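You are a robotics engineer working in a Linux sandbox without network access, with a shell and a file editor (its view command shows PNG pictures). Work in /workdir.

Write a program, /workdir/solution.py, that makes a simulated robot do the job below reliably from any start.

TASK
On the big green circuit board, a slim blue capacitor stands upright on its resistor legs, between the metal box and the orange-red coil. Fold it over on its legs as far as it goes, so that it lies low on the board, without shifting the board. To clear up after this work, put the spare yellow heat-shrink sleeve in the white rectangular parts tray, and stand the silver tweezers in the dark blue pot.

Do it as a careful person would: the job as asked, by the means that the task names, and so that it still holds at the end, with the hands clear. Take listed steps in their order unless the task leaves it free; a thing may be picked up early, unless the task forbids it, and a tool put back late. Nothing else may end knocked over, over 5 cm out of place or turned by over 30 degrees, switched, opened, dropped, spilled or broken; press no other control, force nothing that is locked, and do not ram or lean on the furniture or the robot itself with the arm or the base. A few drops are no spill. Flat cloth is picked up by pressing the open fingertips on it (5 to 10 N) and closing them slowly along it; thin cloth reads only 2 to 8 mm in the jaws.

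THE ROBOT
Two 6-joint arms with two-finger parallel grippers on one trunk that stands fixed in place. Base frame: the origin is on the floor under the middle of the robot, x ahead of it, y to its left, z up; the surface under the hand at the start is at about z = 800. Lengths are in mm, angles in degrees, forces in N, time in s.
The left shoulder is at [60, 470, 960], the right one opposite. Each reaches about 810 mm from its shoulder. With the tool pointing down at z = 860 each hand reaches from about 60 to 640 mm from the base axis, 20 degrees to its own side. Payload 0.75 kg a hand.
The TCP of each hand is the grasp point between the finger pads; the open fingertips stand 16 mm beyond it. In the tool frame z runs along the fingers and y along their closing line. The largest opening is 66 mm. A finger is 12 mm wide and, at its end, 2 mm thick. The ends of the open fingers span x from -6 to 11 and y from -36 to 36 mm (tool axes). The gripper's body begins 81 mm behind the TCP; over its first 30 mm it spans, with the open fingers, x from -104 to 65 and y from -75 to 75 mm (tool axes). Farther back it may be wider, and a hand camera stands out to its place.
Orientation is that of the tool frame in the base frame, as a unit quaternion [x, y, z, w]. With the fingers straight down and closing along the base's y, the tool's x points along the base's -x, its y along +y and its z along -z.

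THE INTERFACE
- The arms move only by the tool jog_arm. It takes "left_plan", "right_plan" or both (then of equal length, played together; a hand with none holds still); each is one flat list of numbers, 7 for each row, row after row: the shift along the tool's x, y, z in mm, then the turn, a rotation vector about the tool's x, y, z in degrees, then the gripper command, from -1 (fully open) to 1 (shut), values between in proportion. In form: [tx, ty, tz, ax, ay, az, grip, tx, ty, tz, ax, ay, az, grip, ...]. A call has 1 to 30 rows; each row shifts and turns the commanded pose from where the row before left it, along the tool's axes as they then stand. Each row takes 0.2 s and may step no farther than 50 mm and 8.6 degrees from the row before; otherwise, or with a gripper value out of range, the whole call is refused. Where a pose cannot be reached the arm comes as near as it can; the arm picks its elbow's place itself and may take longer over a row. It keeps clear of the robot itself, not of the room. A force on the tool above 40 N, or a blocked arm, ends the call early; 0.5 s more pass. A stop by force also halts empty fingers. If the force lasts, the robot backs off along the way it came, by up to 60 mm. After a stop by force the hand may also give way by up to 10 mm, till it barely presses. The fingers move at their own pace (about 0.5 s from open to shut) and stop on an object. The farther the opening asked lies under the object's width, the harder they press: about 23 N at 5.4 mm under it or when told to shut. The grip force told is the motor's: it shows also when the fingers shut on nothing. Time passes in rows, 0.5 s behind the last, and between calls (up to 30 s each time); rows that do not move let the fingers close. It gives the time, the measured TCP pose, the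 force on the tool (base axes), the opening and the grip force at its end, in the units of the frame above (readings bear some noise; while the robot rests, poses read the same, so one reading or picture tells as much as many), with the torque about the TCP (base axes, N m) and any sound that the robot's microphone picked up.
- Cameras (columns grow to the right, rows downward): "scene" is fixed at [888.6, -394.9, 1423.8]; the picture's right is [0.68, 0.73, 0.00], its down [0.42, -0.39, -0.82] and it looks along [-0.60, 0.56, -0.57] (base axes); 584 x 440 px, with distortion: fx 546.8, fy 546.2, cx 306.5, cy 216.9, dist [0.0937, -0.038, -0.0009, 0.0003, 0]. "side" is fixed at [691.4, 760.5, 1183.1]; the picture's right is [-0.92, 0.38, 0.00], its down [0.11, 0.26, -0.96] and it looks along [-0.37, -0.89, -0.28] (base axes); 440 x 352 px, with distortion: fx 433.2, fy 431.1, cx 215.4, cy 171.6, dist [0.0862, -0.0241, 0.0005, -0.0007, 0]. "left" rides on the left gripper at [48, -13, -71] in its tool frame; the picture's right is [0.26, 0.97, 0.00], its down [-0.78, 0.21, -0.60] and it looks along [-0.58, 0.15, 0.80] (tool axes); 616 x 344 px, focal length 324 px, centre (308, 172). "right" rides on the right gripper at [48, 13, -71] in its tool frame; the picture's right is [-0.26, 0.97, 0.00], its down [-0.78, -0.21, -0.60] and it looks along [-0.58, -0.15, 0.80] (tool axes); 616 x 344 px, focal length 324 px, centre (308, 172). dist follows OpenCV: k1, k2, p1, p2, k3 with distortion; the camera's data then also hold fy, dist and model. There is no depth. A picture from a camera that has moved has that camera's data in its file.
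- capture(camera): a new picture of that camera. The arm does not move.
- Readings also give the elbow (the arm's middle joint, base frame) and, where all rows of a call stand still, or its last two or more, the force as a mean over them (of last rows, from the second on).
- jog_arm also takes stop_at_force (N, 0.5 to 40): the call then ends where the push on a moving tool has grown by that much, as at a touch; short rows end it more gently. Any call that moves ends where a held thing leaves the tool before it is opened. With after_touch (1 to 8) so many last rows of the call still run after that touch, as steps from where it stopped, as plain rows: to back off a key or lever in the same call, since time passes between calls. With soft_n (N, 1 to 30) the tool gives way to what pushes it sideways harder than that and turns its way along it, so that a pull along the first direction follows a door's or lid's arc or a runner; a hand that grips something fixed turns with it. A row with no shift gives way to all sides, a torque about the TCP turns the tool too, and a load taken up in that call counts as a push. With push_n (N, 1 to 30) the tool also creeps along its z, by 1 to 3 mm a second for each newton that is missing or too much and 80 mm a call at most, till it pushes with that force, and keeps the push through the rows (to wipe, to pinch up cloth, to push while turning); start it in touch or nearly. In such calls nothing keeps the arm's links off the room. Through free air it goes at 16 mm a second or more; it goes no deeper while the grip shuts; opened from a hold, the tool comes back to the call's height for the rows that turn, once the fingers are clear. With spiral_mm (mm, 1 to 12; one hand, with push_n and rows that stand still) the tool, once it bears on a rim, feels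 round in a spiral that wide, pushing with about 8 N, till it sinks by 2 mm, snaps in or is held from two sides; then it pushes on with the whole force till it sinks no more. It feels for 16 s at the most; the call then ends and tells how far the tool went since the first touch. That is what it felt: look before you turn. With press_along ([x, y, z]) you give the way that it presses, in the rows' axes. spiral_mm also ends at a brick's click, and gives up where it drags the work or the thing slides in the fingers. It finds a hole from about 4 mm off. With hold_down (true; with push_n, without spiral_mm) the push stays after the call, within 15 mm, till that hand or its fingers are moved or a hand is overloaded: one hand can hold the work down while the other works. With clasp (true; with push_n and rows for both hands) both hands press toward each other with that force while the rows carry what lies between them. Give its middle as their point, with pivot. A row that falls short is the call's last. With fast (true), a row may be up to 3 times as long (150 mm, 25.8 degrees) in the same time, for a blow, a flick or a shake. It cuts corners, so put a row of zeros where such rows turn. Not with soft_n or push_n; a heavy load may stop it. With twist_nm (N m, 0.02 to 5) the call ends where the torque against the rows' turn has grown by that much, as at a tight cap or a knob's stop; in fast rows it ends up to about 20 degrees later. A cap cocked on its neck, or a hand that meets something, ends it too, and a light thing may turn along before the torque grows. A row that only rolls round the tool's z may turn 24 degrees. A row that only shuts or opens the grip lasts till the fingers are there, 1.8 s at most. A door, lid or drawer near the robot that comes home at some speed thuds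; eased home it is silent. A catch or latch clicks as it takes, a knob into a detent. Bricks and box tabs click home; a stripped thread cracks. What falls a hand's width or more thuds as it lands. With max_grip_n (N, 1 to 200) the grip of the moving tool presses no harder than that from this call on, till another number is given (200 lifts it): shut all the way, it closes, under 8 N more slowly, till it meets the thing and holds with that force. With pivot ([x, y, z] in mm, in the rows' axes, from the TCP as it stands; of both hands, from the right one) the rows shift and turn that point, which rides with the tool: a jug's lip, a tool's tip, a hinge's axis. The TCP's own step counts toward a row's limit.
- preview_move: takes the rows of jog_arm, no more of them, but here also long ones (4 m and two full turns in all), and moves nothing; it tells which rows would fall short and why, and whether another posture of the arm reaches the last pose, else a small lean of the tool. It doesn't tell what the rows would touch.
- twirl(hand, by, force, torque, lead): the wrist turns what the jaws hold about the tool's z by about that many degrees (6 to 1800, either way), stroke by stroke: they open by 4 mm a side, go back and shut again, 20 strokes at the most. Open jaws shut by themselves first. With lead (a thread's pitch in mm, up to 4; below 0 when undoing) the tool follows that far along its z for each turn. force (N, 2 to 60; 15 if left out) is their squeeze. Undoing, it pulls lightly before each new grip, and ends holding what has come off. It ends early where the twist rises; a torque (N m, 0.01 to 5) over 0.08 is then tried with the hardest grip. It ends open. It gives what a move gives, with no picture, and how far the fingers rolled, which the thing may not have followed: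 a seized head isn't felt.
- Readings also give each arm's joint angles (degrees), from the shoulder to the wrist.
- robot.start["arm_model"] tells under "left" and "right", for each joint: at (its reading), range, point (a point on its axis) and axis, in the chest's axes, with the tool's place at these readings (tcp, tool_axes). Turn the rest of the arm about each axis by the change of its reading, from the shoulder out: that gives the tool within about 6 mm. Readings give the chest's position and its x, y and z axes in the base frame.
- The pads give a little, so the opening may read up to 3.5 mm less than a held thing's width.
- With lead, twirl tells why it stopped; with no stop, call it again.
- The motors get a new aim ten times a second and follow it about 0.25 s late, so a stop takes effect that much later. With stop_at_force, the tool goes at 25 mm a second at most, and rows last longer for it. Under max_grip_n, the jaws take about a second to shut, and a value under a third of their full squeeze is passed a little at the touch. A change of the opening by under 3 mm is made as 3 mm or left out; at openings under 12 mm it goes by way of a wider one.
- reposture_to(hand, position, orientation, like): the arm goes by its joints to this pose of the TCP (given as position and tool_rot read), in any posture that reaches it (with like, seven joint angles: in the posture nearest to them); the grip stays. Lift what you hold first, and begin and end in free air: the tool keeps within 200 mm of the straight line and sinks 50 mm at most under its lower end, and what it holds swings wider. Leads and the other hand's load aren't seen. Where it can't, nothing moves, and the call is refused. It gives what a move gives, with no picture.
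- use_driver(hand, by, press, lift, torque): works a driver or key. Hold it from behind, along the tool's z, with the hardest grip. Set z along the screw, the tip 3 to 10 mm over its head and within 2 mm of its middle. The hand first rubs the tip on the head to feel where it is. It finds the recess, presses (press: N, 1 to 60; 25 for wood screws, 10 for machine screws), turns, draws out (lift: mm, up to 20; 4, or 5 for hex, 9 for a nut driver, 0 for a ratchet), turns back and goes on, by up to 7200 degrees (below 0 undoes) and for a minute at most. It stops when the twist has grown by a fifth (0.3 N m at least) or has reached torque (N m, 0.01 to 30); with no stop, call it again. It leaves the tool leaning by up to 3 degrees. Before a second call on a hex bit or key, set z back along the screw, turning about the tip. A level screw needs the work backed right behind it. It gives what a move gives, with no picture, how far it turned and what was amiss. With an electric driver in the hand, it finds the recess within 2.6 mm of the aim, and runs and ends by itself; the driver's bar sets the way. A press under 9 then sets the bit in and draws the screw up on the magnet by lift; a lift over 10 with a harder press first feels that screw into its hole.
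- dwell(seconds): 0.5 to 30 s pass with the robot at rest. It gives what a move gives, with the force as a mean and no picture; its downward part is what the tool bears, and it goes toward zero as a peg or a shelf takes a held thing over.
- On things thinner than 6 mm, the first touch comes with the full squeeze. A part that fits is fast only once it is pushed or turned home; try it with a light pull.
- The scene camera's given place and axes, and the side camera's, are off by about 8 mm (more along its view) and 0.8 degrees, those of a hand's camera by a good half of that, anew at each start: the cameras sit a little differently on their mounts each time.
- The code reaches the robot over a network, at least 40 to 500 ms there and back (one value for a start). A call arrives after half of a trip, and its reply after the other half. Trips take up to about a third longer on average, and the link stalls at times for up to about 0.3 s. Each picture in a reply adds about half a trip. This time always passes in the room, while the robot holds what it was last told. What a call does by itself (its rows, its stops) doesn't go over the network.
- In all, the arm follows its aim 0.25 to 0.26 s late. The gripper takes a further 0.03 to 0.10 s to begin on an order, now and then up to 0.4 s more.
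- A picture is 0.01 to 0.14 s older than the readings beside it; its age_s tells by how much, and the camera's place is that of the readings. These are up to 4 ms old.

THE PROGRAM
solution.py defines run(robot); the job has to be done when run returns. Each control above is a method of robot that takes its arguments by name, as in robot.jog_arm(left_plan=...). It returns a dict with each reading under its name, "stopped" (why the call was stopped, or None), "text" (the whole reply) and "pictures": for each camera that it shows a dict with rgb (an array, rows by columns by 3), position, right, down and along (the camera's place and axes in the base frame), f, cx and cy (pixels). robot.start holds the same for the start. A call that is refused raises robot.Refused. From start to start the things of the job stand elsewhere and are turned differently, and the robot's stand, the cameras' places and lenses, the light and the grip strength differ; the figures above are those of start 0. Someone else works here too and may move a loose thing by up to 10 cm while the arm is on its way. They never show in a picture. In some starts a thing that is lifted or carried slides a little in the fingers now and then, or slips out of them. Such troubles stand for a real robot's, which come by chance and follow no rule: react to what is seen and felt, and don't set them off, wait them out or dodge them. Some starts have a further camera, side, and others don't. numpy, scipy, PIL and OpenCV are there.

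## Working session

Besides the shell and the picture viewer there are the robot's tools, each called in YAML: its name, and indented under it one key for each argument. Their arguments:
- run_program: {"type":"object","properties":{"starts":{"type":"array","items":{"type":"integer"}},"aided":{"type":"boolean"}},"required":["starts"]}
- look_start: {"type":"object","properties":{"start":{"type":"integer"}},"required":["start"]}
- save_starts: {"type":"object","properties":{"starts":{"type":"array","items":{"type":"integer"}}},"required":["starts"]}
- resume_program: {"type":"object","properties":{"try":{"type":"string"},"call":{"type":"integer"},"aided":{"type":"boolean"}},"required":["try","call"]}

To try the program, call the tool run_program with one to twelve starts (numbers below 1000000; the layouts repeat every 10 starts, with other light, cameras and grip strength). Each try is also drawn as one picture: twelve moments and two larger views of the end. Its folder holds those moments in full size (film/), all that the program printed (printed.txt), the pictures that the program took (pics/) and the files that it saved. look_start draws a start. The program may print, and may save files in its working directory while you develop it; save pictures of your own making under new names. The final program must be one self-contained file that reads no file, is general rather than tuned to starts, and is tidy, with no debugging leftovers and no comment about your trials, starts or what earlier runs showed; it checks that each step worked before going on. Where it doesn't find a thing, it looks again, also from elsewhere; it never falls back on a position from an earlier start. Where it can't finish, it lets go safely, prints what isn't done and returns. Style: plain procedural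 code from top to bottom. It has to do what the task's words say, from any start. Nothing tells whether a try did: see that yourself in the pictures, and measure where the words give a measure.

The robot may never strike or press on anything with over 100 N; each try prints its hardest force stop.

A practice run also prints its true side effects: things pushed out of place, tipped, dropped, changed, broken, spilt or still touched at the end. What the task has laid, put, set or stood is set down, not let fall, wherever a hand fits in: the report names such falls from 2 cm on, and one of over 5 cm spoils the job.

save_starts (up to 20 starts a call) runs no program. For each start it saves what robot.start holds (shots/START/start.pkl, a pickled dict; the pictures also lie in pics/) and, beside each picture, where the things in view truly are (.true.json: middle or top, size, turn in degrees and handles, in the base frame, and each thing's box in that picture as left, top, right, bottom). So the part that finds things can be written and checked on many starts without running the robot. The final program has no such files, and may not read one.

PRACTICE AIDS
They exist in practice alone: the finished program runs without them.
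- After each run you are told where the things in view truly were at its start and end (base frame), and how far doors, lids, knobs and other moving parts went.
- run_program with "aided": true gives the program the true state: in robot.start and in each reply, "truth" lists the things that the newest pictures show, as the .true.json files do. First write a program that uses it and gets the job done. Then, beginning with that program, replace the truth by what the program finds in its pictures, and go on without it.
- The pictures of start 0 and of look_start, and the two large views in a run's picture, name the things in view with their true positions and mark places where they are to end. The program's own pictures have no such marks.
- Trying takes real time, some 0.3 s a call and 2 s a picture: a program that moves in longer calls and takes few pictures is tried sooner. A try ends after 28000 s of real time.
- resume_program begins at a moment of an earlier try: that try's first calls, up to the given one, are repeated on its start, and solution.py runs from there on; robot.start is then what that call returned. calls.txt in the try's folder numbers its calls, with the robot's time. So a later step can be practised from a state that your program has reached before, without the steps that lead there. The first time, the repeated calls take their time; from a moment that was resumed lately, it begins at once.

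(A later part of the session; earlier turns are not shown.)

run_program:
  starts: [11,13,14,16,18]
  aided: true

```text
start 11: the program ran to its end; ended at 330 s after 142 calls; force stops 0; side effects: none; picture: runs/043_start11/film.png
truly, at the start (base frame, mm): upright blue capacitor middle [663.0, 161.0, 824.0], turned to -0.0 degrees (shut 0.0, open 68.0); wide heat-shrink sleeve middle [410.0, 270.0, 803.0], turned -90.0 degrees; white parts tray top [380.0, 150.0, 803.0], turned -90.0 degrees; curved tweezers middle [336.0, 26.0, 801.0], turned -164.0 degrees; tool pot middle [374.0, -86.0, 840.0], turned -68.0 degrees; tweezers leaf middle [335.0, 26.0, 805.0], turned to 5.0 degrees (shut 5.0, open 0.0); cement resistor middle [362.0, 150.0, 806.0], turned -96.0 degrees; cement resistor middle [386.0, 150.0, 806.0], turned -82.0 degrees; white parts tray middle [380.0, 150.0, 807.0], turned -90.0 degrees; two-amp ceramic fuse middle [410.0, 136.0, 806.0], turned -70.0 degrees; one-amp ceramic fuse middle [416.0, 166.0, 806.0], turned -90.0 degrees; wide heat-shrink sleeve middle [534.0, -72.0, 805.0], turned -80.0 degrees; thin heat-shrink sleeve middle [538.0, -2.0, 803.0], turned -70.0 degrees; solid-core audio wire middle [581.0, -122.0, 803.0], turned -90.0 degrees; processor chip middle [600.0, 8.0, 811.0], turned -90.0 degrees; test cartridge middle [546.0, -240.0, 809.0], turned -90.0 degrees
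truly, at the end (base frame, mm): upright blue capacitor middle [680.0, 160.0, 813.0], turned to 68.0 degrees (shut 0.0, open 68.0); wide heat-shrink sleeve middle [343.0, 163.0, 806.0], turned 171.0 degrees; white parts tray top [377.0, 149.0, 803.0], turned -90.0 degrees; curved tweezers middle [377.0, -97.0, 851.0], turned -53.0 degrees; tool pot middle [374.0, -86.0, 840.0], turned -68.0 degrees; flux brush middle [559.0, 395.0, 807.0], turned -28.0 degrees; iron cord middle [599.0, -400.0, 806.0]; block battery middle [593.0, -565.0, 808.0], turned 105.0 degrees; one-amp ceramic fuse middle [414.0, 165.0, 806.0], turned -90.0 degrees; cement resistor middle [361.0, 149.0, 806.0], turned -96.0 degrees; cement resistor middle [385.0, 149.0, 806.0], turned -81.0 degrees; white parts tray middle [377.0, 149.0, 807.0], turned -90.0 degrees; red test lead middle [547.0, -688.0, 806.0]; test cartridge middle [546.0, -240.0, 809.0], turned -90.0 degrees; solvent dish middle [650.0, 435.0, 815.0], turned -90.0 degrees; two-amp ceramic fuse middle [408.0, 135.0, 806.0], turned -70.0 degrees
truly, parts that move: upright blue capacitor turns from 0 (shut) to 68 (open) degrees: -0 at the start, -0 to 68 on the way, 68 at the end; tweezers leaf turns from 5 (shut) to 0 (open) degrees: 5 at the start, 4.9 to 5 on the way, 5 at the end; phase trimmer wheel turns from -130 (shut) to 130 (open) degrees: -0 at the start, -0 to -0 on the way, -0 at the end; hue trimmer wheel turns from -130 (shut) to 130 (open) degrees: -0 at the start, -0 to -0 on the way, -0 at the end; channel switch slides from 0 (shut) to 5 (open) mm: 0 at the start, 0 to 0 on the way, 0 at the end; reset button slides from 0 (shut) to 2 (open) mm: -0 at the start, -0 to -0 on the way, -0 at the end; board power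 switch slides from 0 (shut) to 6 (open) mm: 0 at the start, 0 to 0.1 on the way, 0 at the end
60 angle 67.0 (68.0, [663.0, 157.0])
Done: fold the capacitor over
87 picked True 6.2 ('z 798.4', array([ 0.2, -1.1]), 0)
Done: put the sleeve in the tray
126 picked True 8.1 ('z 802.6', array([-10.1,  -3.4]), 31)
134 before radial 27 lateral -1 z 863.0 tilt 75 [804.0, 922.0] hand 48 [75.  2. 19.  7.]
137 opened radial 11 lateral -3 z 851.0 tilt 50 [804.0, 898.0] hand 47 [74.  1. 19.  8.]
142 in pot True [377.0, -97.0, 851.0]
Done: stand the tweezers in the pot

start 13: the program ran to its end; ended at 293 s after 139 calls; force stops 0; side effects: none; picture: runs/043_start13/film.png
truly, at the start (base frame, mm): upright blue capacitor middle [663.0, 161.0, 824.0], turned to -0.0 degrees (shut 0.0, open 68.0); wide heat-shrink sleeve middle [410.0, 270.0, 803.0], turned -90.0 degrees; white parts tray top [380.0, 150.0, 803.0], turned -90.0 degrees; curved tweezers middle [302.0, 24.0, 801.0], turned -131.0 degrees; tool pot middle [424.0, 44.0, 840.0], turned 168.0 degrees; tweezers leaf middle [302.0, 24.0, 805.0], turned to 5.0 degrees (shut 5.0, open 0.0); cement resistor middle [362.0, 150.0, 806.0], turned -96.0 degrees; cement resistor middle [386.0, 150.0, 806.0], turned -82.0 degrees; white parts tray middle [380.0, 150.0, 807.0], turned -90.0 degrees; two-amp ceramic fuse middle [410.0, 136.0, 806.0], turned -70.0 degrees; one-amp ceramic fuse middle [416.0, 166.0, 806.0], turned -90.0 degrees; thin heat-shrink sleeve middle [516.0, -32.0, 803.0], turned -125.0 degrees; wide heat-shrink sleeve middle [534.0, -72.0, 805.0], turned -80.0 degrees; thin heat-shrink sleeve middle [538.0, -2.0, 803.0], turned -70.0 degrees; processor chip middle [600.0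, 8.0, 811.0], turned -90.0 degrees; solid-core audio wire middle [581.0, -122.0, 803.0], turned -90.0 degrees
truly, at the end (base frame, mm): upright blue capacitor middle [679.0, 160.0, 813.0], turned to 68.0 degrees (shut 0.0, open 68.0); wide heat-shrink sleeve middle [345.0, 166.0, 806.0], turned 167.0 degrees; white parts tray top [381.0, 149.0, 803.0], turned -90.0 degrees; curved tweezers middle [431.0, 43.0, 848.0], turned -52.0 degrees; tool pot middle [424.0, 44.0, 840.0], turned 168.0 degrees; flux brush middle [559.0, 395.0, 807.0], turned -28.0 degrees; block battery middle [593.0, -565.0, 808.0], turned 105.0 degrees; iron cord middle [599.0, -400.0, 806.0]; red test lead middle [547.0, -688.0, 806.0]; one-amp ceramic fuse middle [417.0, 166.0, 806.0], turned -90.0 degrees; cement resistor middle [363.0, 149.0, 806.0], turned -96.0 degrees; test cartridge middle [546.0, -240.0, 809.0], turned -90.0 degrees; cement resistor middle [387.0, 150.0, 806.0], turned -82.0 degrees; white parts tray middle [381.0, 149.0, 807.0], turned -90.0 degrees; solvent dish middle [650.0, 435.0, 815.0], turned -90.0 degrees; black test lead middle [579.0, -700.0, 809.0]
truly, parts that move: upright blue capacitor turns from 0 (shut) to 68 (open) degrees: -0 at the start, -0 to 68 on the way, 68 at the end; tweezers leaf turns from 5 (shut) to 0 (open) degrees: 5 at the start, 4.5 to 5 on the way, 5 at the end; phase trimmer wheel turns from -130 (shut) to 130 (open) degrees: -0 at the start, -0 to -0 on the way, 0 at the end; hue trimmer wheel turns from -130 (shut) to 130 (open) degrees: -0 at the start, -0 to -0 on the way, 0 at the end; channel switch slides from 0 (shut) to 5 (open) mm: 0 at the start, 0 to 0 on the way, 0 at the end; board power switch slides from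 0 (shut) to 6 (open) mm: 0 at the start, 0 to 0 on the way, 0 at the end; reset button slides from 0 (shut) to 2 (open) mm: -0 at the start, -0 to -0 on the way, -0 at the end
60 angle 68.0 (68.0, [662.0, 156.0])
Done: fold the capacitor over
87 picked True 6.4 ('z 799.9', array([ 0. , -1.5]), 0)
Done: put the sleeve in the tray
124 picked True 8.1 ('z 803.7', array([-7.1, -8.7]), 30)
131 before radial 26 lateral 3 z 864.0 tilt 80 [804.0, 924.0] hand 52 [102.  -7.   0.  18.]
134 opened radial 5 lateral 5 z 848.0 tilt 92 [798.0, 899.0] hand 52 [102.  -7.  -0.  18.]
139 in pot True [431.0, 43.0, 848.0]
Done: stand the tweezers in the pot

start 14: the program ran to its end; ended at 330 s after 144 calls; force stops 0; side effects: none; picture: runs/043_start14/film.png
truly, at the start (base frame, mm): upright blue capacitor middle [663.0, 211.0, 824.0], turned to -0.0 degrees (shut 0.0, open 68.0); wide heat-shrink sleeve middle [410.0, 320.0, 803.0], turned -90.0 degrees; white parts tray top [380.0, 200.0, 803.0], turned -90.0 degrees; curved tweezers middle [363.0, 93.0, 801.0], turned 153.0 degrees; tool pot middle [357.0, -18.0, 840.0], turned 47.0 degrees; tweezers leaf middle [363.0, 93.0, 805.0], turned to 5.0 degrees (shut 5.0, open 0.0); cement resistor middle [362.0, 200.0, 806.0], turned -96.0 degrees; two-amp ceramic fuse middle [410.0, 186.0, 806.0], turned -70.0 degrees; cement resistor middle [386.0, 200.0, 806.0], turned -82.0 degrees; white parts tray middle [380.0, 200.0, 807.0], turned -90.0 degrees; wide heat-shrink sleeve middle [534.0, -22.0, 805.0], turned -80.0 degrees; thin heat-shrink sleeve middle [538.0, 48.0, 803.0], turned -70.0 degrees; one-amp ceramic fuse middle [416.0, 216.0, 806.0], turned -90.0 degrees; solid-core audio wire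 middle [581.0, -72.0, 803.0], turned -90.0 degrees; test cartridge middle [546.0, -190.0, 809.0], turned -90.0 degrees; board power switch middle [612.0, 6.0, 816.0], slid to 0.0 (shut 0.0, open 6.0)
truly, at the end (base frame, mm): upright blue capacitor middle [680.0, 211.0, 813.0], turned to 67.8 degrees (shut 0.0, open 68.0); wide heat-shrink sleeve middle [349.0, 215.0, 806.0], turned 159.0 degrees; white parts tray top [382.0, 199.0, 803.0], turned -90.0 degrees; curved tweezers middle [366.0, -26.0, 851.0], turned -56.0 degrees; tool pot middle [358.0, -19.0, 840.0], turned 48.0 degrees; flux brush middle [559.0, 445.0, 807.0], turned -28.0 degrees; one-amp ceramic fuse middle [417.0, 216.0, 806.0], turned -90.0 degrees; cement resistor middle [363.0, 200.0, 806.0], turned -96.0 degrees; cement resistor middle [387.0, 200.0, 806.0], turned -82.0 degrees; white parts tray middle [382.0, 199.0, 807.0], turned -90.0 degrees; block battery middle [593.0, -515.0, 808.0], turned 105.0 degrees; red test lead middle [547.0, -638.0, 806.0]; two-amp ceramic fuse middle [411.0, 186.0, 806.0], turned -70.0 degrees; iron cord middle [599.0, -350.0, 806.0]; solvent dish middle [650.0, 485.0, 815.0], turned -90.0 degrees; black test lead middle [579.0, -650.0, 809.0]
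truly, parts that move: upright blue capacitor turns from 0 (shut) to 68 (open) degrees: -0 at the start, -0 to 68 on the way, 67.8 at the end; tweezers leaf turns from 5 (shut) to 0 (open) degrees: 5 at the start, 4.2 to 5 on the way, 5 at the end; board power switch slides from 0 (shut) to 6 (open) mm: 0 at the start, 0 to 0 on the way, 0 at the end; phase trimmer wheel turns from -130 (shut) to 130 (open) degrees: -0 at the start, -0 to -0 on the way, -0 at the end; hue trimmer wheel turns from -130 (shut) to 130 (open) degrees: -0 at the start, -0 to -0 on the way, -0 at the end; channel switch slides from 0 (shut) to 5 (open) mm: 0 at the start, 0 to 0 on the way, 0 at the end; reset button slides from 0 (shut) to 2 (open) mm: -0 at the start, -0 to -0 on the way, -0 at the end
60 angle 67.0 (67.8, [663.0, 207.0])
Done: fold the capacitor over
87 picked True 6.2 ('z 799.1', array([-0.3, -2.5]), 0)
Done: put the sleeve in the tray
128 picked True 8.0 ('z 802.2', array([-13.4,   5.3]), 25)
136 before radial 30 lateral 2 z 864.0 tilt 79 [804.0, 924.0] hand 58 [104.  -1. -12.   8.]
139 opened radial 10 lateral 3 z 851.0 tilt 51 [803.0, 899.0] hand 58 [104.   0. -13.   6.]
144 in pot True [366.0, -26.0, 851.0]
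Done: stand the tweezers in the pot

start 16: the program ran to its end; ended at 390 s after 153 calls; force stops 1, the hardest at 40 N; side effects: none; picture: runs/043_start16/film.png
truly, at the start (base frame, mm): upright blue capacitor middle [663.0, 161.0, 824.0], turned to -0.0 degrees (shut 0.0, open 68.0); wide heat-shrink sleeve middle [410.0, 270.0, 803.0], turned -90.0 degrees; white parts tray top [380.0, 150.0, 803.0], turned -90.0 degrees; curved tweezers middle [347.0, -11.0, 801.0], turned -104.0 degrees; tool pot middle [388.0, -204.0, 840.0], turned 53.0 degrees; tweezers leaf middle [347.0, -11.0, 805.0], turned to 5.0 degrees (shut 5.0, open 0.0); cement resistor middle [362.0, 150.0, 806.0], turned -96.0 degrees; cement resistor middle [386.0, 150.0, 806.0], turned -82.0 degrees; white parts tray middle [380.0, 150.0, 807.0], turned -90.0 degrees; two-amp ceramic fuse middle [410.0, 136.0, 806.0], turned -70.0 degrees; one-amp ceramic fuse middle [416.0, 166.0, 806.0], turned -90.0 degrees; wide heat-shrink sleeve middle [534.0, -72.0, 805.0], turned -80.0 degrees; thin heat-shrink sleeve middle [538.0, -2.0, 803.0], turned -70.0 degrees; solid-core audio wire middle [580.0, -122.0, 803.0], turned -90.0 degrees; processor chip middle [600.0, 8.0, 811.0], turned -90.0 degrees; board power switch middle [612.0, -44.0, 816.0], slid to 0.0 (shut 0.0, open 6.0)
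truly, at the end (base frame, mm): upright blue capacitor middle [680.0, 161.0, 813.0], turned to 68.0 degrees (shut 0.0, open 68.0); wide heat-shrink sleeve middle [344.0, 162.0, 806.0], turned 165.0 degrees; white parts tray top [379.0, 149.0, 803.0], turned -90.0 degrees; curved tweezers middle [398.0, -200.0, 851.0], turned 51.0 degrees; tool pot middle [388.0, -204.0, 840.0], turned 53.0 degrees; tweezers leaf middle [396.0, -202.0, 854.0], turned to 5.0 degrees (shut 5.0, open 0.0); flux brush middle [559.0, 395.0, 807.0], turned -28.0 degrees; iron cord middle [599.0, -400.0, 806.0]; block battery middle [593.0, -566.0, 808.0], turned 105.0 degrees; test cartridge middle [546.0, -240.0, 809.0], turned -90.0 degrees; red test lead middle [546.0, -688.0, 806.0]; one-amp ceramic fuse middle [415.0, 164.0, 806.0], turned -90.0 degrees; cement resistor middle [361.0, 149.0, 806.0], turned -95.0 degrees; cement resistor middle [385.0, 148.0, 806.0], turned -81.0 degrees; white parts tray middle [379.0, 149.0, 807.0], turned -90.0 degrees; solvent dish middle [650.0, 435.0, 815.0], turned -90.0 degrees
truly, parts that move: upright blue capacitor turns from 0 (shut) to 68 (open) degrees: -0 at the start, -0 to 68 on the way, 68 at the end; tweezers leaf turns from 5 (shut) to 0 (open) degrees: 5 at the start, 4.7 to 5 on the way, 5 at the end; board power switch slides from 0 (shut) to 6 (open) mm: 0 at the start, 0 to 0 on the way, 0 at the end; phase trimmer wheel turns from -130 (shut) to 130 (open) degrees: -0 at the start, -0 to -0 on the way, -0 at the end; hue trimmer wheel turns from -130 (shut) to 130 (open) degrees: -0 at the start, -0 to -0 on the way, -0 at the end; channel switch slides from 0 (shut) to 5 (open) mm: 0 at the start, 0 to 0 on the way, 0 at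 the end; reset button slides from 0 (shut) to 2 (open) mm: -0 at the start, -0 to -0 on the way, -0 at the end
49 STOP left stopped in row 17 (left hand): the force on the tool passed its limit 
60 angle 68.0 (68.0, [663.0, 157.0])
Done: fold the capacitor over
87 picked True 6.2 ('z 799.6', array([ 0.1, -0.4]), 0)
Done: put the sleeve in the tray
114 unfinished the left hand is badly placed for the tweezers and the pot
138 picked True 8.2 ('z 801.9', array([ -4.7, -10.9]), 30)
145 before radial 29 lateral -1 z 870.0 tilt 82 [810.0, 930.0] hand 52 [135.   5. -15.  -5.]
148 opened radial 11 lateral -2 z 851.0 tilt 50 [804.0, 898.0] hand 53 [135.   5. -15.  -5.]
153 in pot True [398.0, -200.0, 851.0]
Done: stand the tweezers in the pot

start 18: the program ran to its end; ended at 357 s after 151 calls; force stops 0; side effects: none; picture: runs/043_start18/film.png
truly, at the start (base frame, mm): upright blue capacitor middle [663.0, 161.0, 824.0], turned to -0.0 degrees (shut 0.0, open 68.0); wide heat-shrink sleeve middle [410.0, 270.0, 803.0], turned -90.0 degrees; white parts tray top [380.0, 150.0, 803.0], turned -90.0 degrees; curved tweezers middle [316.0, 3.0, 801.0], turned -100.0 degrees; tool pot middle [438.0, -191.0, 840.0], turned -26.0 degrees; tweezers leaf middle [316.0, 4.0, 805.0], turned to 5.0 degrees (shut 5.0, open 0.0); cement resistor middle [362.0, 150.0, 806.0], turned -96.0 degrees; cement resistor middle [386.0, 150.0, 806.0], turned -82.0 degrees; white parts tray middle [380.0, 150.0, 807.0], turned -90.0 degrees; one-amp ceramic fuse middle [416.0, 166.0, 806.0], turned -90.0 degrees; two-amp ceramic fuse middle [410.0, 136.0, 806.0], turned -70.0 degrees; wide heat-shrink sleeve middle [534.0, -72.0, 805.0], turned -80.0 degrees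; thin heat-shrink sleeve middle [538.0, -2.0, 803.0], turned -70.0 degrees; solid-core audio wire middle [581.0, -122.0, 803.0], turned -90.0 degrees; test cartridge middle [546.0, -240.0, 809.0], turned -90.0 degrees; board power switch middle [612.0, -44.0, 816.0], slid to 0.0 (shut 0.0, open 6.0)
truly, at the end (base frame, mm): upright blue capacitor middle [680.0, 160.0, 813.0], turned to 68.0 degrees (shut 0.0, open 68.0); wide heat-shrink sleeve middle [347.0, 166.0, 806.0], turned 167.0 degrees; white parts tray top [381.0, 149.0, 803.0], turned -90.0 degrees; curved tweezers middle [445.0, -184.0, 851.0], turned 29.0 degrees; tool pot middle [438.0, -191.0, 840.0], turned -26.0 degrees; flux brush middle [559.0, 395.0, 807.0], turned -28.0 degrees; tweezers leaf middle [444.0, -186.0, 853.0], turned to 5.0 degrees (shut 5.0, open 0.0); block battery middle [593.0, -565.0, 808.0], turned 105.0 degrees; iron cord middle [599.0, -400.0, 806.0]; red test lead middle [547.0, -688.0, 806.0]; one-amp ceramic fuse middle [417.0, 165.0, 806.0], turned -90.0 degrees; cement resistor middle [363.0, 149.0, 806.0], turned -96.0 degrees; test cartridge middle [546.0, -240.0, 809.0], turned -90.0 degrees; cement resistor middle [387.0, 149.0, 806.0], turned -82.0 degrees; white parts tray middle [381.0, 149.0, 807.0], turned -90.0 degrees; solvent dish middle [650.0, 435.0, 815.0], turned -90.0 degrees
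truly, parts that move: upright blue capacitor turns from 0 (shut) to 68 (open) degrees: -0 at the start, -0 to 68 on the way, 68 at the end; tweezers leaf turns from 5 (shut) to 0 (open) degrees: 5 at the start, 4.8 to 5 on the way, 5 at the end; board power switch slides from 0 (shut) to 6 (open) mm: 0 at the start, 0 to 0.1 on the way, 0.1 at the end; phase trimmer wheel turns from -130 (shut) to 130 (open) degrees: -0 at the start, -0 to -0 on the way, -0 at the end; hue trimmer wheel turns from -130 (shut) to 130 (open) degrees: -0 at the start, -0 to -0 on the way, -0 at the end; channel switch slides from 0 (shut) to 5 (open) mm: 0 at the start, 0 to 0 on the way, 0 at the end; reset button slides from 0 (shut) to 2 (open) mm: -0 at the start, -0 to -0 on the way, -0 at the end
60 angle 67.5 (68.0, [663.0, 156.0])
Done: fold the capacitor over
87 picked True 6.3 ('z 800.1', array([-0.3,  1.8]), 0)
Done: put the sleeve in the tray
113 unfinished the left hand is badly placed for the tweezers and the pot
136 picked True 8.3 ('z 802.3', array([ -0.4, -12. ]), 30)
143 before radial 28 lateral 1 z 864.0 tilt 80 [804.0, 924.0] hand 52 [124.   0.  -9.  -9.]
146 opened radial 12 lateral 1 z 851.0 tilt 54 [802.0, 900.0] hand 52 [123.   0.  -9. -10.]
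151 in pot True [445.0, -184.0, 851.0]
Done: stand the tweezers in the pot
```

```bash
cd /workdir && cat build.sh && wc -l src/*.py && cat src/a_core.py
```

```text
cat src/a_core.py src/b_see.py src/c_fold.py src/d_tidy.py src/e_main.py > solution.py
[ "$1" = final ] || cat src/dev.py >> solution.py
python -m pyflakes solution.py 2>/dev/null; python -c "import solution"
  467 src/a_core.py
  284 src/b_see.py
  263 src/c_fold.py
  270 src/d_tidy.py
   85 src/dev.py
   40 src/e_main.py
   39 src/exp1.py
   40 src/exp2.py
 1488 total
"""Fold the capacitor over, put the sleeve in the tray and stand the tweezers in the pot.

Lengths are in mm and angles in degrees. A pose is a 4 x 4 matrix in the base frame;
the pose of a hand is that of the middle of its fingertips, with the tool's axes.
"""
from itertools import combinations, product
from types import SimpleNamespace

import cv2
import numpy as np
from scipy import ndimage
from scipy.optimize import least_squares
from scipy.spatial.transform import Rotation

UP = np.array([0.0, 0.0, 1.0])
RING = Rotation.from_rotvec(np.outer(range(0, 360, 6), UP), degrees=True).apply([1.0, 0.0, 0.0])
BENCH_Z = 800.0
BOARD_HEIGHT = 5.5                      # of its upper face over the bench
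JOINTS = [0, 1, 3, 4, 5, 6]             # the readings hold a third joint that never moves
STIFFNESS = np.array([0.75, 4.6, 5.5, 0.18, 0.65, 0.18])        # of the joints, N m a degree
TIP = np.array([2.5, 0.0, 16.5])        # middle of the fingertips, seen from the TCP
TIP_HALF_WIDTH = 5.0
HAND_LENGTH = 216.0                     # from the wrist to the fingertips
FULL_OPENING = 66.0
WELL_BENT = 50.0                        # at a straighter elbow, friction reads as a large force on the tool
EASY_STRETCH = 572.0                    # from the shoulder to the wrist with the elbow just well bent
CLEAR_HEIGHT = 140.0                    # of the fingertips over the bench, to pass over all that stands there


class Unfinished(Exception):
    """A step cannot be completed."""


# ---------------------------------------------------------------- geometry

def unit(vector):
    return vector / np.linalg.norm(vector, axis=-1, keepdims=True)


def level(vector):
    return np.asarray(vector, float) * [1.0, 1.0, 0.0]


def turn(rotation_vector):
    return cv2.Rodrigues(np.radians(np.asarray(rotation_vector, float)))[0]


def turn_of(matrix):
    return Rotation.from_matrix(matrix).as_rotvec(degrees=True)


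def make_pose(place, axes=np.eye(3)):
    pose = np.eye(4)
    pose[:3, :3], pose[:3, 3] = axes, place
    return pose


def shifted(pose, shift):
    return make_pose(pose[:3, 3] + shift, pose[:3, :3])


def hand_axes(ahead, lean_to=UP, lean=0.0):
    """Fingers down and the camera looking `ahead`, then the fingertips swung toward `lean_to`."""
    ahead = unit(level(ahead))
    upright = np.column_stack([-ahead, np.cross(UP, ahead), -UP])
    if lean == 0:
        return upright
    return turn(lean * np.cross(unit(level(lean_to)), UP)) @ upright


# ---------------------------------------------------------------- the arms

def make_arm(robot, side):
    start = robot.start
    model = start["arm_model"][side]
    chest = make_pose(start["chest position"], np.array(start["chest axes"]).T)
    tool = Rotation.from_matrix(np.array(model["tool_axes"]).T).as_matrix()
    arm = SimpleNamespace(
        robot=robot, side=side, chest=chest,
        axes=unit(np.array(model["axis"])[JOINTS]), points=np.array(model["point"])[JOINTS],
        home=np.array(model["at"])[JOINTS], limits=np.array(model["range"])[JOINTS],
        home_pose=make_pose(model["tcp"], tool) @ make_pose(TIP),
        offsets=np.zeros(6), extra_lag=np.zeros((3, 6)), grip=-1.0, fingers=None, calibrated=False, surveys=0)
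    arm.shoulder = (chest @ np.append(arm.points[1], 1.0))[:3]
    take_readings(arm, start, anew=True)
    arm.given_mount = np.linalg.inv(forward(arm, arm.home)[0]) @ given_camera_pose(start["pictures"][side])
    arm.mount = arm.given_mount
    arm.first_view = make_view(start["pictures"][side], arm)
    return arm


def forward(arm, joints):
    """The hand's pose at these joint angles, and its Jacobian (per degree)."""
    pose, axes, points = arm.chest, [], []
    for axis, point, angle in zip(arm.axes, arm.points, joints - arm.home):
        axes.append(pose[:3, :3] @ axis)
        points.append(pose[:3, :3] @ point + pose[:3, 3])
        swing = turn(axis * angle)
        pose = pose @ make_pose(point - swing @ point, swing)
    pose = pose @ arm.home_pose
    speeds = np.radians(np.cross(axes, pose[:3, 3] - np.array(points)))
    return pose, np.hstack([speeds, axes]).T


def inverse(arm, pose, joints, damping=1e-3):
    """The joint angles for a pose, near the given ones, and by how much they miss it."""
    joints = np.array(joints, float)
    for _ in range(40):
        reached, jacobian = forward(arm, joints)
        miss = np.append(pose[:3, 3] - reached[:3, 3], turn_of(pose[:3, :3] @ reached[:3, :3].T))
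        step = np.linalg.solve(jacobian.T @ jacobian + damping * np.eye(6), jacobian.T @ miss)
        joints += step / max(1.0, np.abs(step).max() / 20)
        if np.abs(step).max() < 1e-3:
            break
    return joints, np.linalg.norm(miss)


def joints_for(arm, pose, near=None):
    """Joint readings that truly bring the hand to the pose with room to spare, or None."""
    if near is None:
        out = unit(level(pose[:3, 3] - arm.shoulder))
        over = make_pose(arm.shoulder + 400 * out, hand_axes(out))
        near = inverse(arm, over, arm.home)[0] - arm.offsets
    joints, miss = inverse(arm, pose, near + arm.offsets)
    if np.cos(np.radians(joints[3] - near[3] / 3)) < 0:
        joints, miss = inverse(arm, pose, joints * [1, 1, 1, 1, -1, 1] + [0, 0, 0, 180, 0, 180])
    joints = (joints - arm.offsets + 180) % 360 - 180
    inside = np.all((joints > arm.limits[:, 0] + 4) & (joints < arm.limits[:, 1] - 4))
    return joints if miss < 0.3 and inside and 22 < joints[2] < 156 else None


def take_readings(arm, reply, anew=False):
    """Note where the arm is. At the start and after a stop, the command also begins `anew` from there."""
    axes = Rotation.from_quat(reply[arm.side + "_tool_rot"]).as_matrix()
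    pose = make_pose(reply[arm.side + "_position"], axes) @ make_pose(TIP)
    arm.joints = inverse(arm, pose, np.array(reply[arm.side + "_joint angles"])[JOINTS], damping=0.3)[0]
    arm.opening = reply[arm.side + "_opening"]
    if anew:
        arm.command, arm.way = pose, np.zeros(6, int)
        arm.lag, arm.lead = np.zeros((2, 6))


def hand_pose(arm):
    return forward(arm, arm.joints + arm.offsets)[0]


def play(arm, poses, rests=0, **options):
    """Send the commanded pose through these poses, one a row. False if the arm was stopped."""
    rows = []
    for pose in poses:
        step = make_pose(TIP) @ np.linalg.inv(arm.command) @ pose @ make_pose(-TIP)
        shift, swing = step[:3, 3], turn_of(step[:3, :3])
        count = int(max(np.linalg.norm(shift) / 48, np.linalg.norm(swing) / 8.4)) + 1
        rows += [[*(shift @ turn(swing * done / count) / count), *(swing / count), arm.grip] for done in range(count)]
        arm.command = pose
    rows += [[0.0] * 6 + [arm.grip]] * rests
    for first in range(0, len(rows), 30):
        plan = [float(number) for row in rows[first:first + 30] for number in row]
        reply = arm.robot.jog_arm(**{arm.side + "_plan": plan}, **options)
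        stopped = bool(reply["stopped"]) or "out of reach" in reply["text"]
        for each in (arm, arm.other):
            take_readings(each, reply, anew=stopped)
        if stopped:
            return False
    return True


def usual_lag(arm, joints, way):
    """How far a command has to lead each joint for it to move that way against its friction."""
    reach = np.linalg.norm(level(forward(arm, joints)[0][:3, 3] - arm.shoulder))
    lag = way * [0.15, 0.4, 0.5, 0.2, 0.25, 0.3]
    if way[1] < 0:
        lag[1] = -np.interp(reach, [200, 460, 640], [0.7, 1.5, 2.4])
    return lag + arm.extra_lag[way, range(6)]


def move_joints(arm, waypoints, pace=25.0, rests=1, push=None):
    """Go through joint waypoints at `pace` mm a row, with the command leading by each joint's lag.

    With `push`, a force (N) for all waypoints or one for each, the hand bears down on something and
    the command leads by as much more as gives that force. After a free move the lag is measured anew.
    """
    poses, joints = [], arm.joints
    for goal, force in zip(waypoints, np.broadcast_to(0.0 if push is None else push, (len(waypoints), 3))):
        lead = np.degrees(force @ forward(arm, goal + arm.offsets)[1][:3]) / 1000 / STIFFNESS
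        way = np.where(np.abs(goal - joints) > 0.06, np.sign(goal - joints), arm.way).astype(int)
        if push is not None:
            way[1:3] = 1
        if np.any(way != arm.way):
            arm.lag = np.where(way == arm.way, arm.lag, usual_lag(arm, goal, way))
            arm.way = way
            poses.append(forward(arm, joints + arm.lag + arm.lead)[0])
        first, last = joints + arm.lag + arm.lead, goal + arm.lag + lead
        speeds = np.array([forward(arm, at)[1] @ (last - first) for at in np.linspace(first, last, 3)])
        distance, swing = (np.linalg.norm(part, axis=1).max() for part in (speeds[:, :3], speeds[:, 3:]))
        count = int(max(distance / pace, swing / 7, np.abs(last - first).max() / 9)) + 1
        poses += [forward(arm, at)[0] for at in np.linspace(first, last, count + 1)[1:]]
        joints, arm.lead = goal, lead
    if not play(arm, poses, rests):
        return False
    if push is None:
        usual = usual_lag(arm, joints, arm.way)
        arm.lag = np.clip(arm.lag + joints - arm.joints, usual - 1.0, usual + 1.0)
        arm.extra_lag[arm.way, range(6)] += 0.3 * (arm.lag - usual)
        arm.extra_lag = arm.extra_lag.clip(-1.0, 1.0)
    return True


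def move(arm, poses, push=None, **options):
    """Move the hand through true poses. False if it was stopped on the way.

    In free air a nearly straight arm lifts both its links and then lowers both, as that reads the least force.
    """
    waypoints = [arm.joints]
    for pose in poses:
        last = waypoints[-1]
        goal = joints_for(arm, pose, last)
        if goal is None:
            goal = joints_for(arm, pose)
        if goal is None:
            raise Unfinished("the %s hand cannot reach %s" % (arm.side, np.round(pose[:3, 3])))
        heights = [forward(arm, joints)[0][2, 3] for joints in np.linspace(last, goal, 7)]
        if min(heights) < min(heights[0], heights[-1]) - 45:
            raise Unfinished("the %s hand would swing too low on its way" % arm.side)
        shoulder, elbow = (goal - last)[1:3]
        if push is None and shoulder * elbow < -2.0 and min(last[2], goal[2]) < WELL_BENT - 5:
            bent = last + (goal - last) * np.clip((WELL_BENT - last[2]) / elbow, 0.0, 1.0)
            first, second = (last, bent) if elbow > 0 else (bent, goal)
            lifted = (first + second) / 2
            lifted[1:3] = np.minimum(first, second)[1:3] - 0.5
            waypoints += [lifted, bent] if elbow > 0 else [bent, lifted]
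        waypoints.append(goal)
    return move_joints(arm, waypoints[1:], push=push, **options)


def press(arm, force, rests=2):
    """Push with this force (N) on what the hand touches."""
    return move_joints(arm, [arm.joints], pace=8, rests=rests, push=force)


def distance_to(arm, pose):
    return np.linalg.norm(hand_pose(arm)[:3, 3] - pose[:3, 3])


def settle(arm, pose, tolerance):
    """Correct the hand's place in free air, if it is farther than this from the pose."""
    for _ in range(3):
        if distance_to(arm, pose) > tolerance:
            move(arm, [pose], pace=8, rests=3)


def stretch(arm, pose):
    """How far the wrist is from the shoulder."""
    return np.linalg.norm(pose[:3, 3] - HAND_LENGTH * pose[:3, 2] - arm.shoulder)


def raised(arm, pose, height):
    """The pose at no less than this height over the bench, drawn in so that the elbow stays bent."""
    pose = shifted(pose, max(0.0, BENCH_Z + height - pose[2, 3]) * UP)
    return shifted(pose, max(0.0, stretch(arm, pose) - EASY_STRETCH) * unit(level(arm.shoulder - pose[:3, 3])))


def travel(arm, pose, height=CLEAR_HEIGHT, rests=3):
    """Go up to a height, across, and down to the pose. Friction can stop the arm: go on while it gets anywhere."""
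    for attempt in range(6):
        begin = hand_pose(arm)
        if move(arm, [raised(arm, begin, height), raised(arm, pose, height), pose], pace=30, rests=rests):
            return True
        if attempt > 0 and distance_to(arm, begin) < 12:
            break
    return False


def clearance(pose, opening, points):
    """How far the nearest of the points is from the fingers, rail, camera and motor of a hand."""
    x, y, z = ((points - pose[:3, 3]) @ pose[:3, :3]).T
    taper = 0.36 * np.clip(-z, 0.0, 60.0)
    parts = [(np.abs(x) - TIP_HALF_WIDTH - taper, np.abs(y) - opening / 2 - 2 - taper, z),
             (np.abs(x) - 35, np.abs(y) - 75, z + 97),
             (np.abs(x - 48) - 14, np.abs(y) - 27, z + 78),
             (np.abs(x + 68) - 39, np.abs(y) - 27, z + 100)]
    return np.max(parts, axis=1).min()


def set_opening(arm, opening, rests=3, **options):
    arm.grip = 1.0 - 2.0 * min(opening / FULL_OPENING, 1.0)
    return play(arm, [], rests, **options)


def park(arm):
    """Take the hand up and to its own side, out of the other arm's way."""
    ahead = np.array([1.0, 0.0, 0.0])
    pose = make_pose(arm.shoulder + 260 * ahead + 80 * UP, hand_axes(ahead))
    if distance_to(arm, pose) > 40 and not travel(arm, pose, 170, rests=0):
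        raise Unfinished("the %s arm is blocked" % arm.side)


# ---------------------------------------------------------------- pictures

def given_camera_pose(picture):
    axes = np.column_stack([picture["right"], picture["down"], picture["along"]])
    return make_pose(picture["position"], Rotation.from_matrix(axes).as_matrix())


def make_view(picture, arm=None):
    """A picture with its lens and pose; that of a hand's camera also holds the arm's joints."""
    lens = np.array([[picture["f"], 0, picture["cx"] - 0.5],
                     [0, picture.get("fy", picture["f"]), picture["cy"] - 0.5], [0, 0, 1]])
    rgb = np.ascontiguousarray(picture["rgb"], np.uint8)
    if "dist" in picture:
        rgb = cv2.undistort(rgb, lens, np.array(picture["dist"], float))
    view = SimpleNamespace(rgb=rgb, lens=lens, pose=given_camera_pose(picture), arm=arm, hidden=~rgb.any(axis=2))
    if arm:
        view.joints = inverse(arm, view.pose @ np.linalg.inv(arm.given_mount), arm.joints)[0]
        view.pose = forward(arm, view.joints + arm.offsets)[0] @ arm.mount
        view.hidden = np.zeros(rgb.shape[:2], bool) if arm.fingers is None else arm.fingers
    return view


def look(arm):
    return make_view(arm.robot.capture(camera=arm.side)["pictures"][arm.side], arm)


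def fixed_view(robot, name):
    return make_view(robot.capture(camera=name)["pictures"][name])


def fixed_views(robot):
    return [fixed_view(robot, name) for name in ("scene", "side") if name in robot.start["pictures"]]


def project(view, points):
    seen = (np.asarray(points) - view.pose[:3, 3]) @ view.pose[:3, :3] @ view.lens.T
    return seen[..., :2] / np.maximum(seen[..., 2:], 1e-6)


def camera_rays(view, pixels):
    pixels = np.asarray(pixels, float)
    return unit(np.concatenate([pixels, np.ones_like(pixels[..., :1])], -1) @ np.linalg.inv(view.lens).T)


def on_plane(view, pixels, z):
    rays = camera_rays(view, pixels) @ view.pose[:3, :3].T
    return view.pose[:3, 3] + rays * (z - view.pose[2, 3]) / np.minimum(rays[..., 2:], -1e-3)


def viewpoint(arm, target, distance, bearing, height):
    """The most upright hand pose from which the camera looks at the target, not much under this height."""
    out = level(target - arm.shoulder)
    for farther, lean in product((1.0, 1.15, 1.3), range(0, 40, 5)):
        axes = hand_axes(turn(bearing * UP) @ out, out, lean)
        pose = make_pose(target - axes @ (arm.mount[:3, 3] + farther * distance * arm.mount[:3, 2]), axes)
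        joints = joints_for(arm, pose) if pose[2, 3] > BENCH_Z + height - 15 else None
        if joints is not None and joints[2] > WELL_BENT:
            return pose
    return None


def look_around(arm, target, stations, height=CLEAR_HEIGHT):
    """Views of the target from those of the (distance, bearing) stations that can be reached."""
    views = []
    for distance, bearing in stations:
        pose = viewpoint(arm, target, distance, bearing, height)
        if pose is not None and travel(arm, pose, height, rests=4):
            views.append(look(arm))
    return views


# ---------------------------------------------------------------- calibration

def find_fingers(views):
    """Masks of the two open fingers: what stays dark while the hand moves."""
    brightest = np.max([view.rgb.max(axis=2) for view in views], axis=0)
    dark = ndimage.binary_opening(brightest < 0.55 * np.percentile(brightest, 75), iterations=1)
    labels, count = ndimage.label(dark)
    largest = 1 + np.argsort(np.bincount(labels.ravel())[1:])[-2:]
    if count < 2:
        raise Unfinished("the fingers do not show in the hand's pictures")
    return sorted((labels == label for label in largest), key=lambda mask: np.nonzero(mask)[1].mean())


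def fingertip_misses(view, mount, outlines):
    """How far each finger's outline reaches past its projected tip, in a fan of directions (px)."""
    camera = SimpleNamespace(pose=mount, lens=view.lens)
    misses = []
    for y, outline in zip((-FULL_OPENING / 2, FULL_OPENING / 2), outlines):
        corners = project(camera, [[TIP_HALF_WIDTH, y, 0], [-TIP_HALF_WIDTH, y, 0]])
        pointing = corners.mean(axis=0) - project(camera, [0, 1.2 * y, -30])
        angles = np.arctan2(pointing[1], pointing[0]) + np.radians(np.linspace(-45, 45, 7))
        fan = np.array([np.cos(angles), np.sin(angles)])
        misses.append((outline @ fan).max(axis=0) + 0.5 - (corners @ fan).max(axis=0))
    return np.concatenate(misses)


def match_features(views, hidden):
    """For each pair of views, the camera rays to the details that both show."""
    sift = cv2.SIFT_create(1500, contrastThreshold=0.02)
    mask = cv2.resize(np.uint8(~hidden), None, fx=2, fy=2, interpolation=cv2.INTER_NEAREST)
    for view in views:
        if not hasattr(view, "details"):
            grey = cv2.cvtColor(view.rgb, cv2.COLOR_RGB2GRAY)
            keys, looks = sift.detectAndCompute(cv2.resize(grey, None, fx=2, fy=2, interpolation=cv2.INTER_CUBIC), mask)
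            pixels = np.array([key.pt for key in keys]).reshape(-1, 2) / 2 - 0.375
            view.details = camera_rays(view, pixels), looks
    pairs = []
    for (i, a), (j, b) in combinations(enumerate(views), 2):
        if min(len(a.details[0]), len(b.details[0])) < 20:
            continue
        found = cv2.BFMatcher().knnMatch(a.details[1], b.details[1], k=2)
        found = [best for best, second in found if best.distance < 0.78 * second.distance]
        found = list({match.trainIdx: match for match in sorted(found, key=lambda match: -match.distance)}.values())
        if len(found) < 20:
            continue
        rays_a = a.details[0][[match.queryIdx for match in found]]
        rays_b = b.details[0][[match.trainIdx for match in found]]
        agree = cv2.findEssentialMat(rays_a[:, :2] / rays_a[:, 2:], rays_b[:, :2] / rays_b[:, 2:], np.eye(3),
                                     cv2.RANSAC, 0.999, 1.0 / a.lens[0, 0])[1]
        if agree is not None and np.count_nonzero(agree) >= 15:
            pairs.append((i, j, rays_a[agree.ravel() > 0], rays_b[agree.ravel() > 0]))
    return pairs


def calibrate(arm, views):
    """Fit the joints' offsets and the camera's mount to views of the board.

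    Rays to the same detail have to meet, near the bench, and the fingertips have to show where they are.
    """
    fingers = find_fingers(views)
    arm.fingers = ndimage.binary_dilation(ndimage.binary_fill_holes(fingers[0] | fingers[1]), iterations=4)
    for view in views:
        view.hidden = arm.fingers
    outlines = [np.argwhere(mask & ~ndimage.binary_erosion(mask))[:, ::-1] for mask in fingers]
    pairs = match_features(views, arm.fingers)
    if len(pairs) < 4:
        raise Unfinished("too few details to calibrate the %s arm on" % arm.side)
    spread = np.array([1, 1, 1.5, 3, 3, 3, 5, 5, 5, 0.5, 0.5, 0.5])

    def meet(values):
        """By how many pixels each pair's rays miss each other, and the height of the low details."""
        arm.offsets = values[:6]
        arm.mount = make_pose(arm.given_mount[:3, 3] + values[6:9], turn(values[9:]) @ arm.given_mount[:3, :3])
        for view in views:
            view.pose = forward(arm, view.joints + arm.offsets)[0] @ arm.mount
        gaps, heights = [], []
        for i, j, rays_a, rays_b in pairs:
            a, b = rays_a @ views[i].pose[:3, :3].T, rays_b @ views[j].pose[:3, :3].T
            base, normal = views[j].pose[:3, 3] - views[i].pose[:3, 3], np.cross(a, b)
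            off_a, off_b = np.cross(base, a), np.cross(base, b)
            gaps.append(views[0].lens[0, 0] * (normal @ base) / np.sqrt(np.sum(off_a ** 2 + off_b ** 2, axis=1)))
            depth = np.sum(off_b * normal, axis=1) / np.sum(normal ** 2, axis=1)
            heights.append(views[i].pose[2, 3] + depth * a[:, 2])
        heights = np.sort(np.concatenate(heights))
        return gaps, heights[len(heights) // 10:len(heights) // 3].mean()

    def misses(values, blur):
        gaps, height = meet(values)
        gaps = [np.tanh(gap / blur) * blur * 10 / np.sqrt(len(gap) + 30) for gap in gaps]
        return np.concatenate(gaps + [values / spread, [(height - BENCH_Z - BOARD_HEIGHT) / 1.5],
                                      fingertip_misses(views[0], arm.mount, outlines)])

    values = np.zeros(12)
    for blur in (15, 4, 1):
        values = least_squares(misses, values, args=(blur,), x_scale=spread, max_nfev=20).x
    arm.calibrated = np.median(np.abs(np.concatenate(meet(values)[0]))) < 0.6 and np.all(np.abs(values) < 5 * spread)
    if not arm.calibrated:
        arm.offsets, arm.mount = np.zeros(6), arm.given_mount
        raise Unfinished("the %s arm's pictures do not agree with each other" % arm.side)
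```

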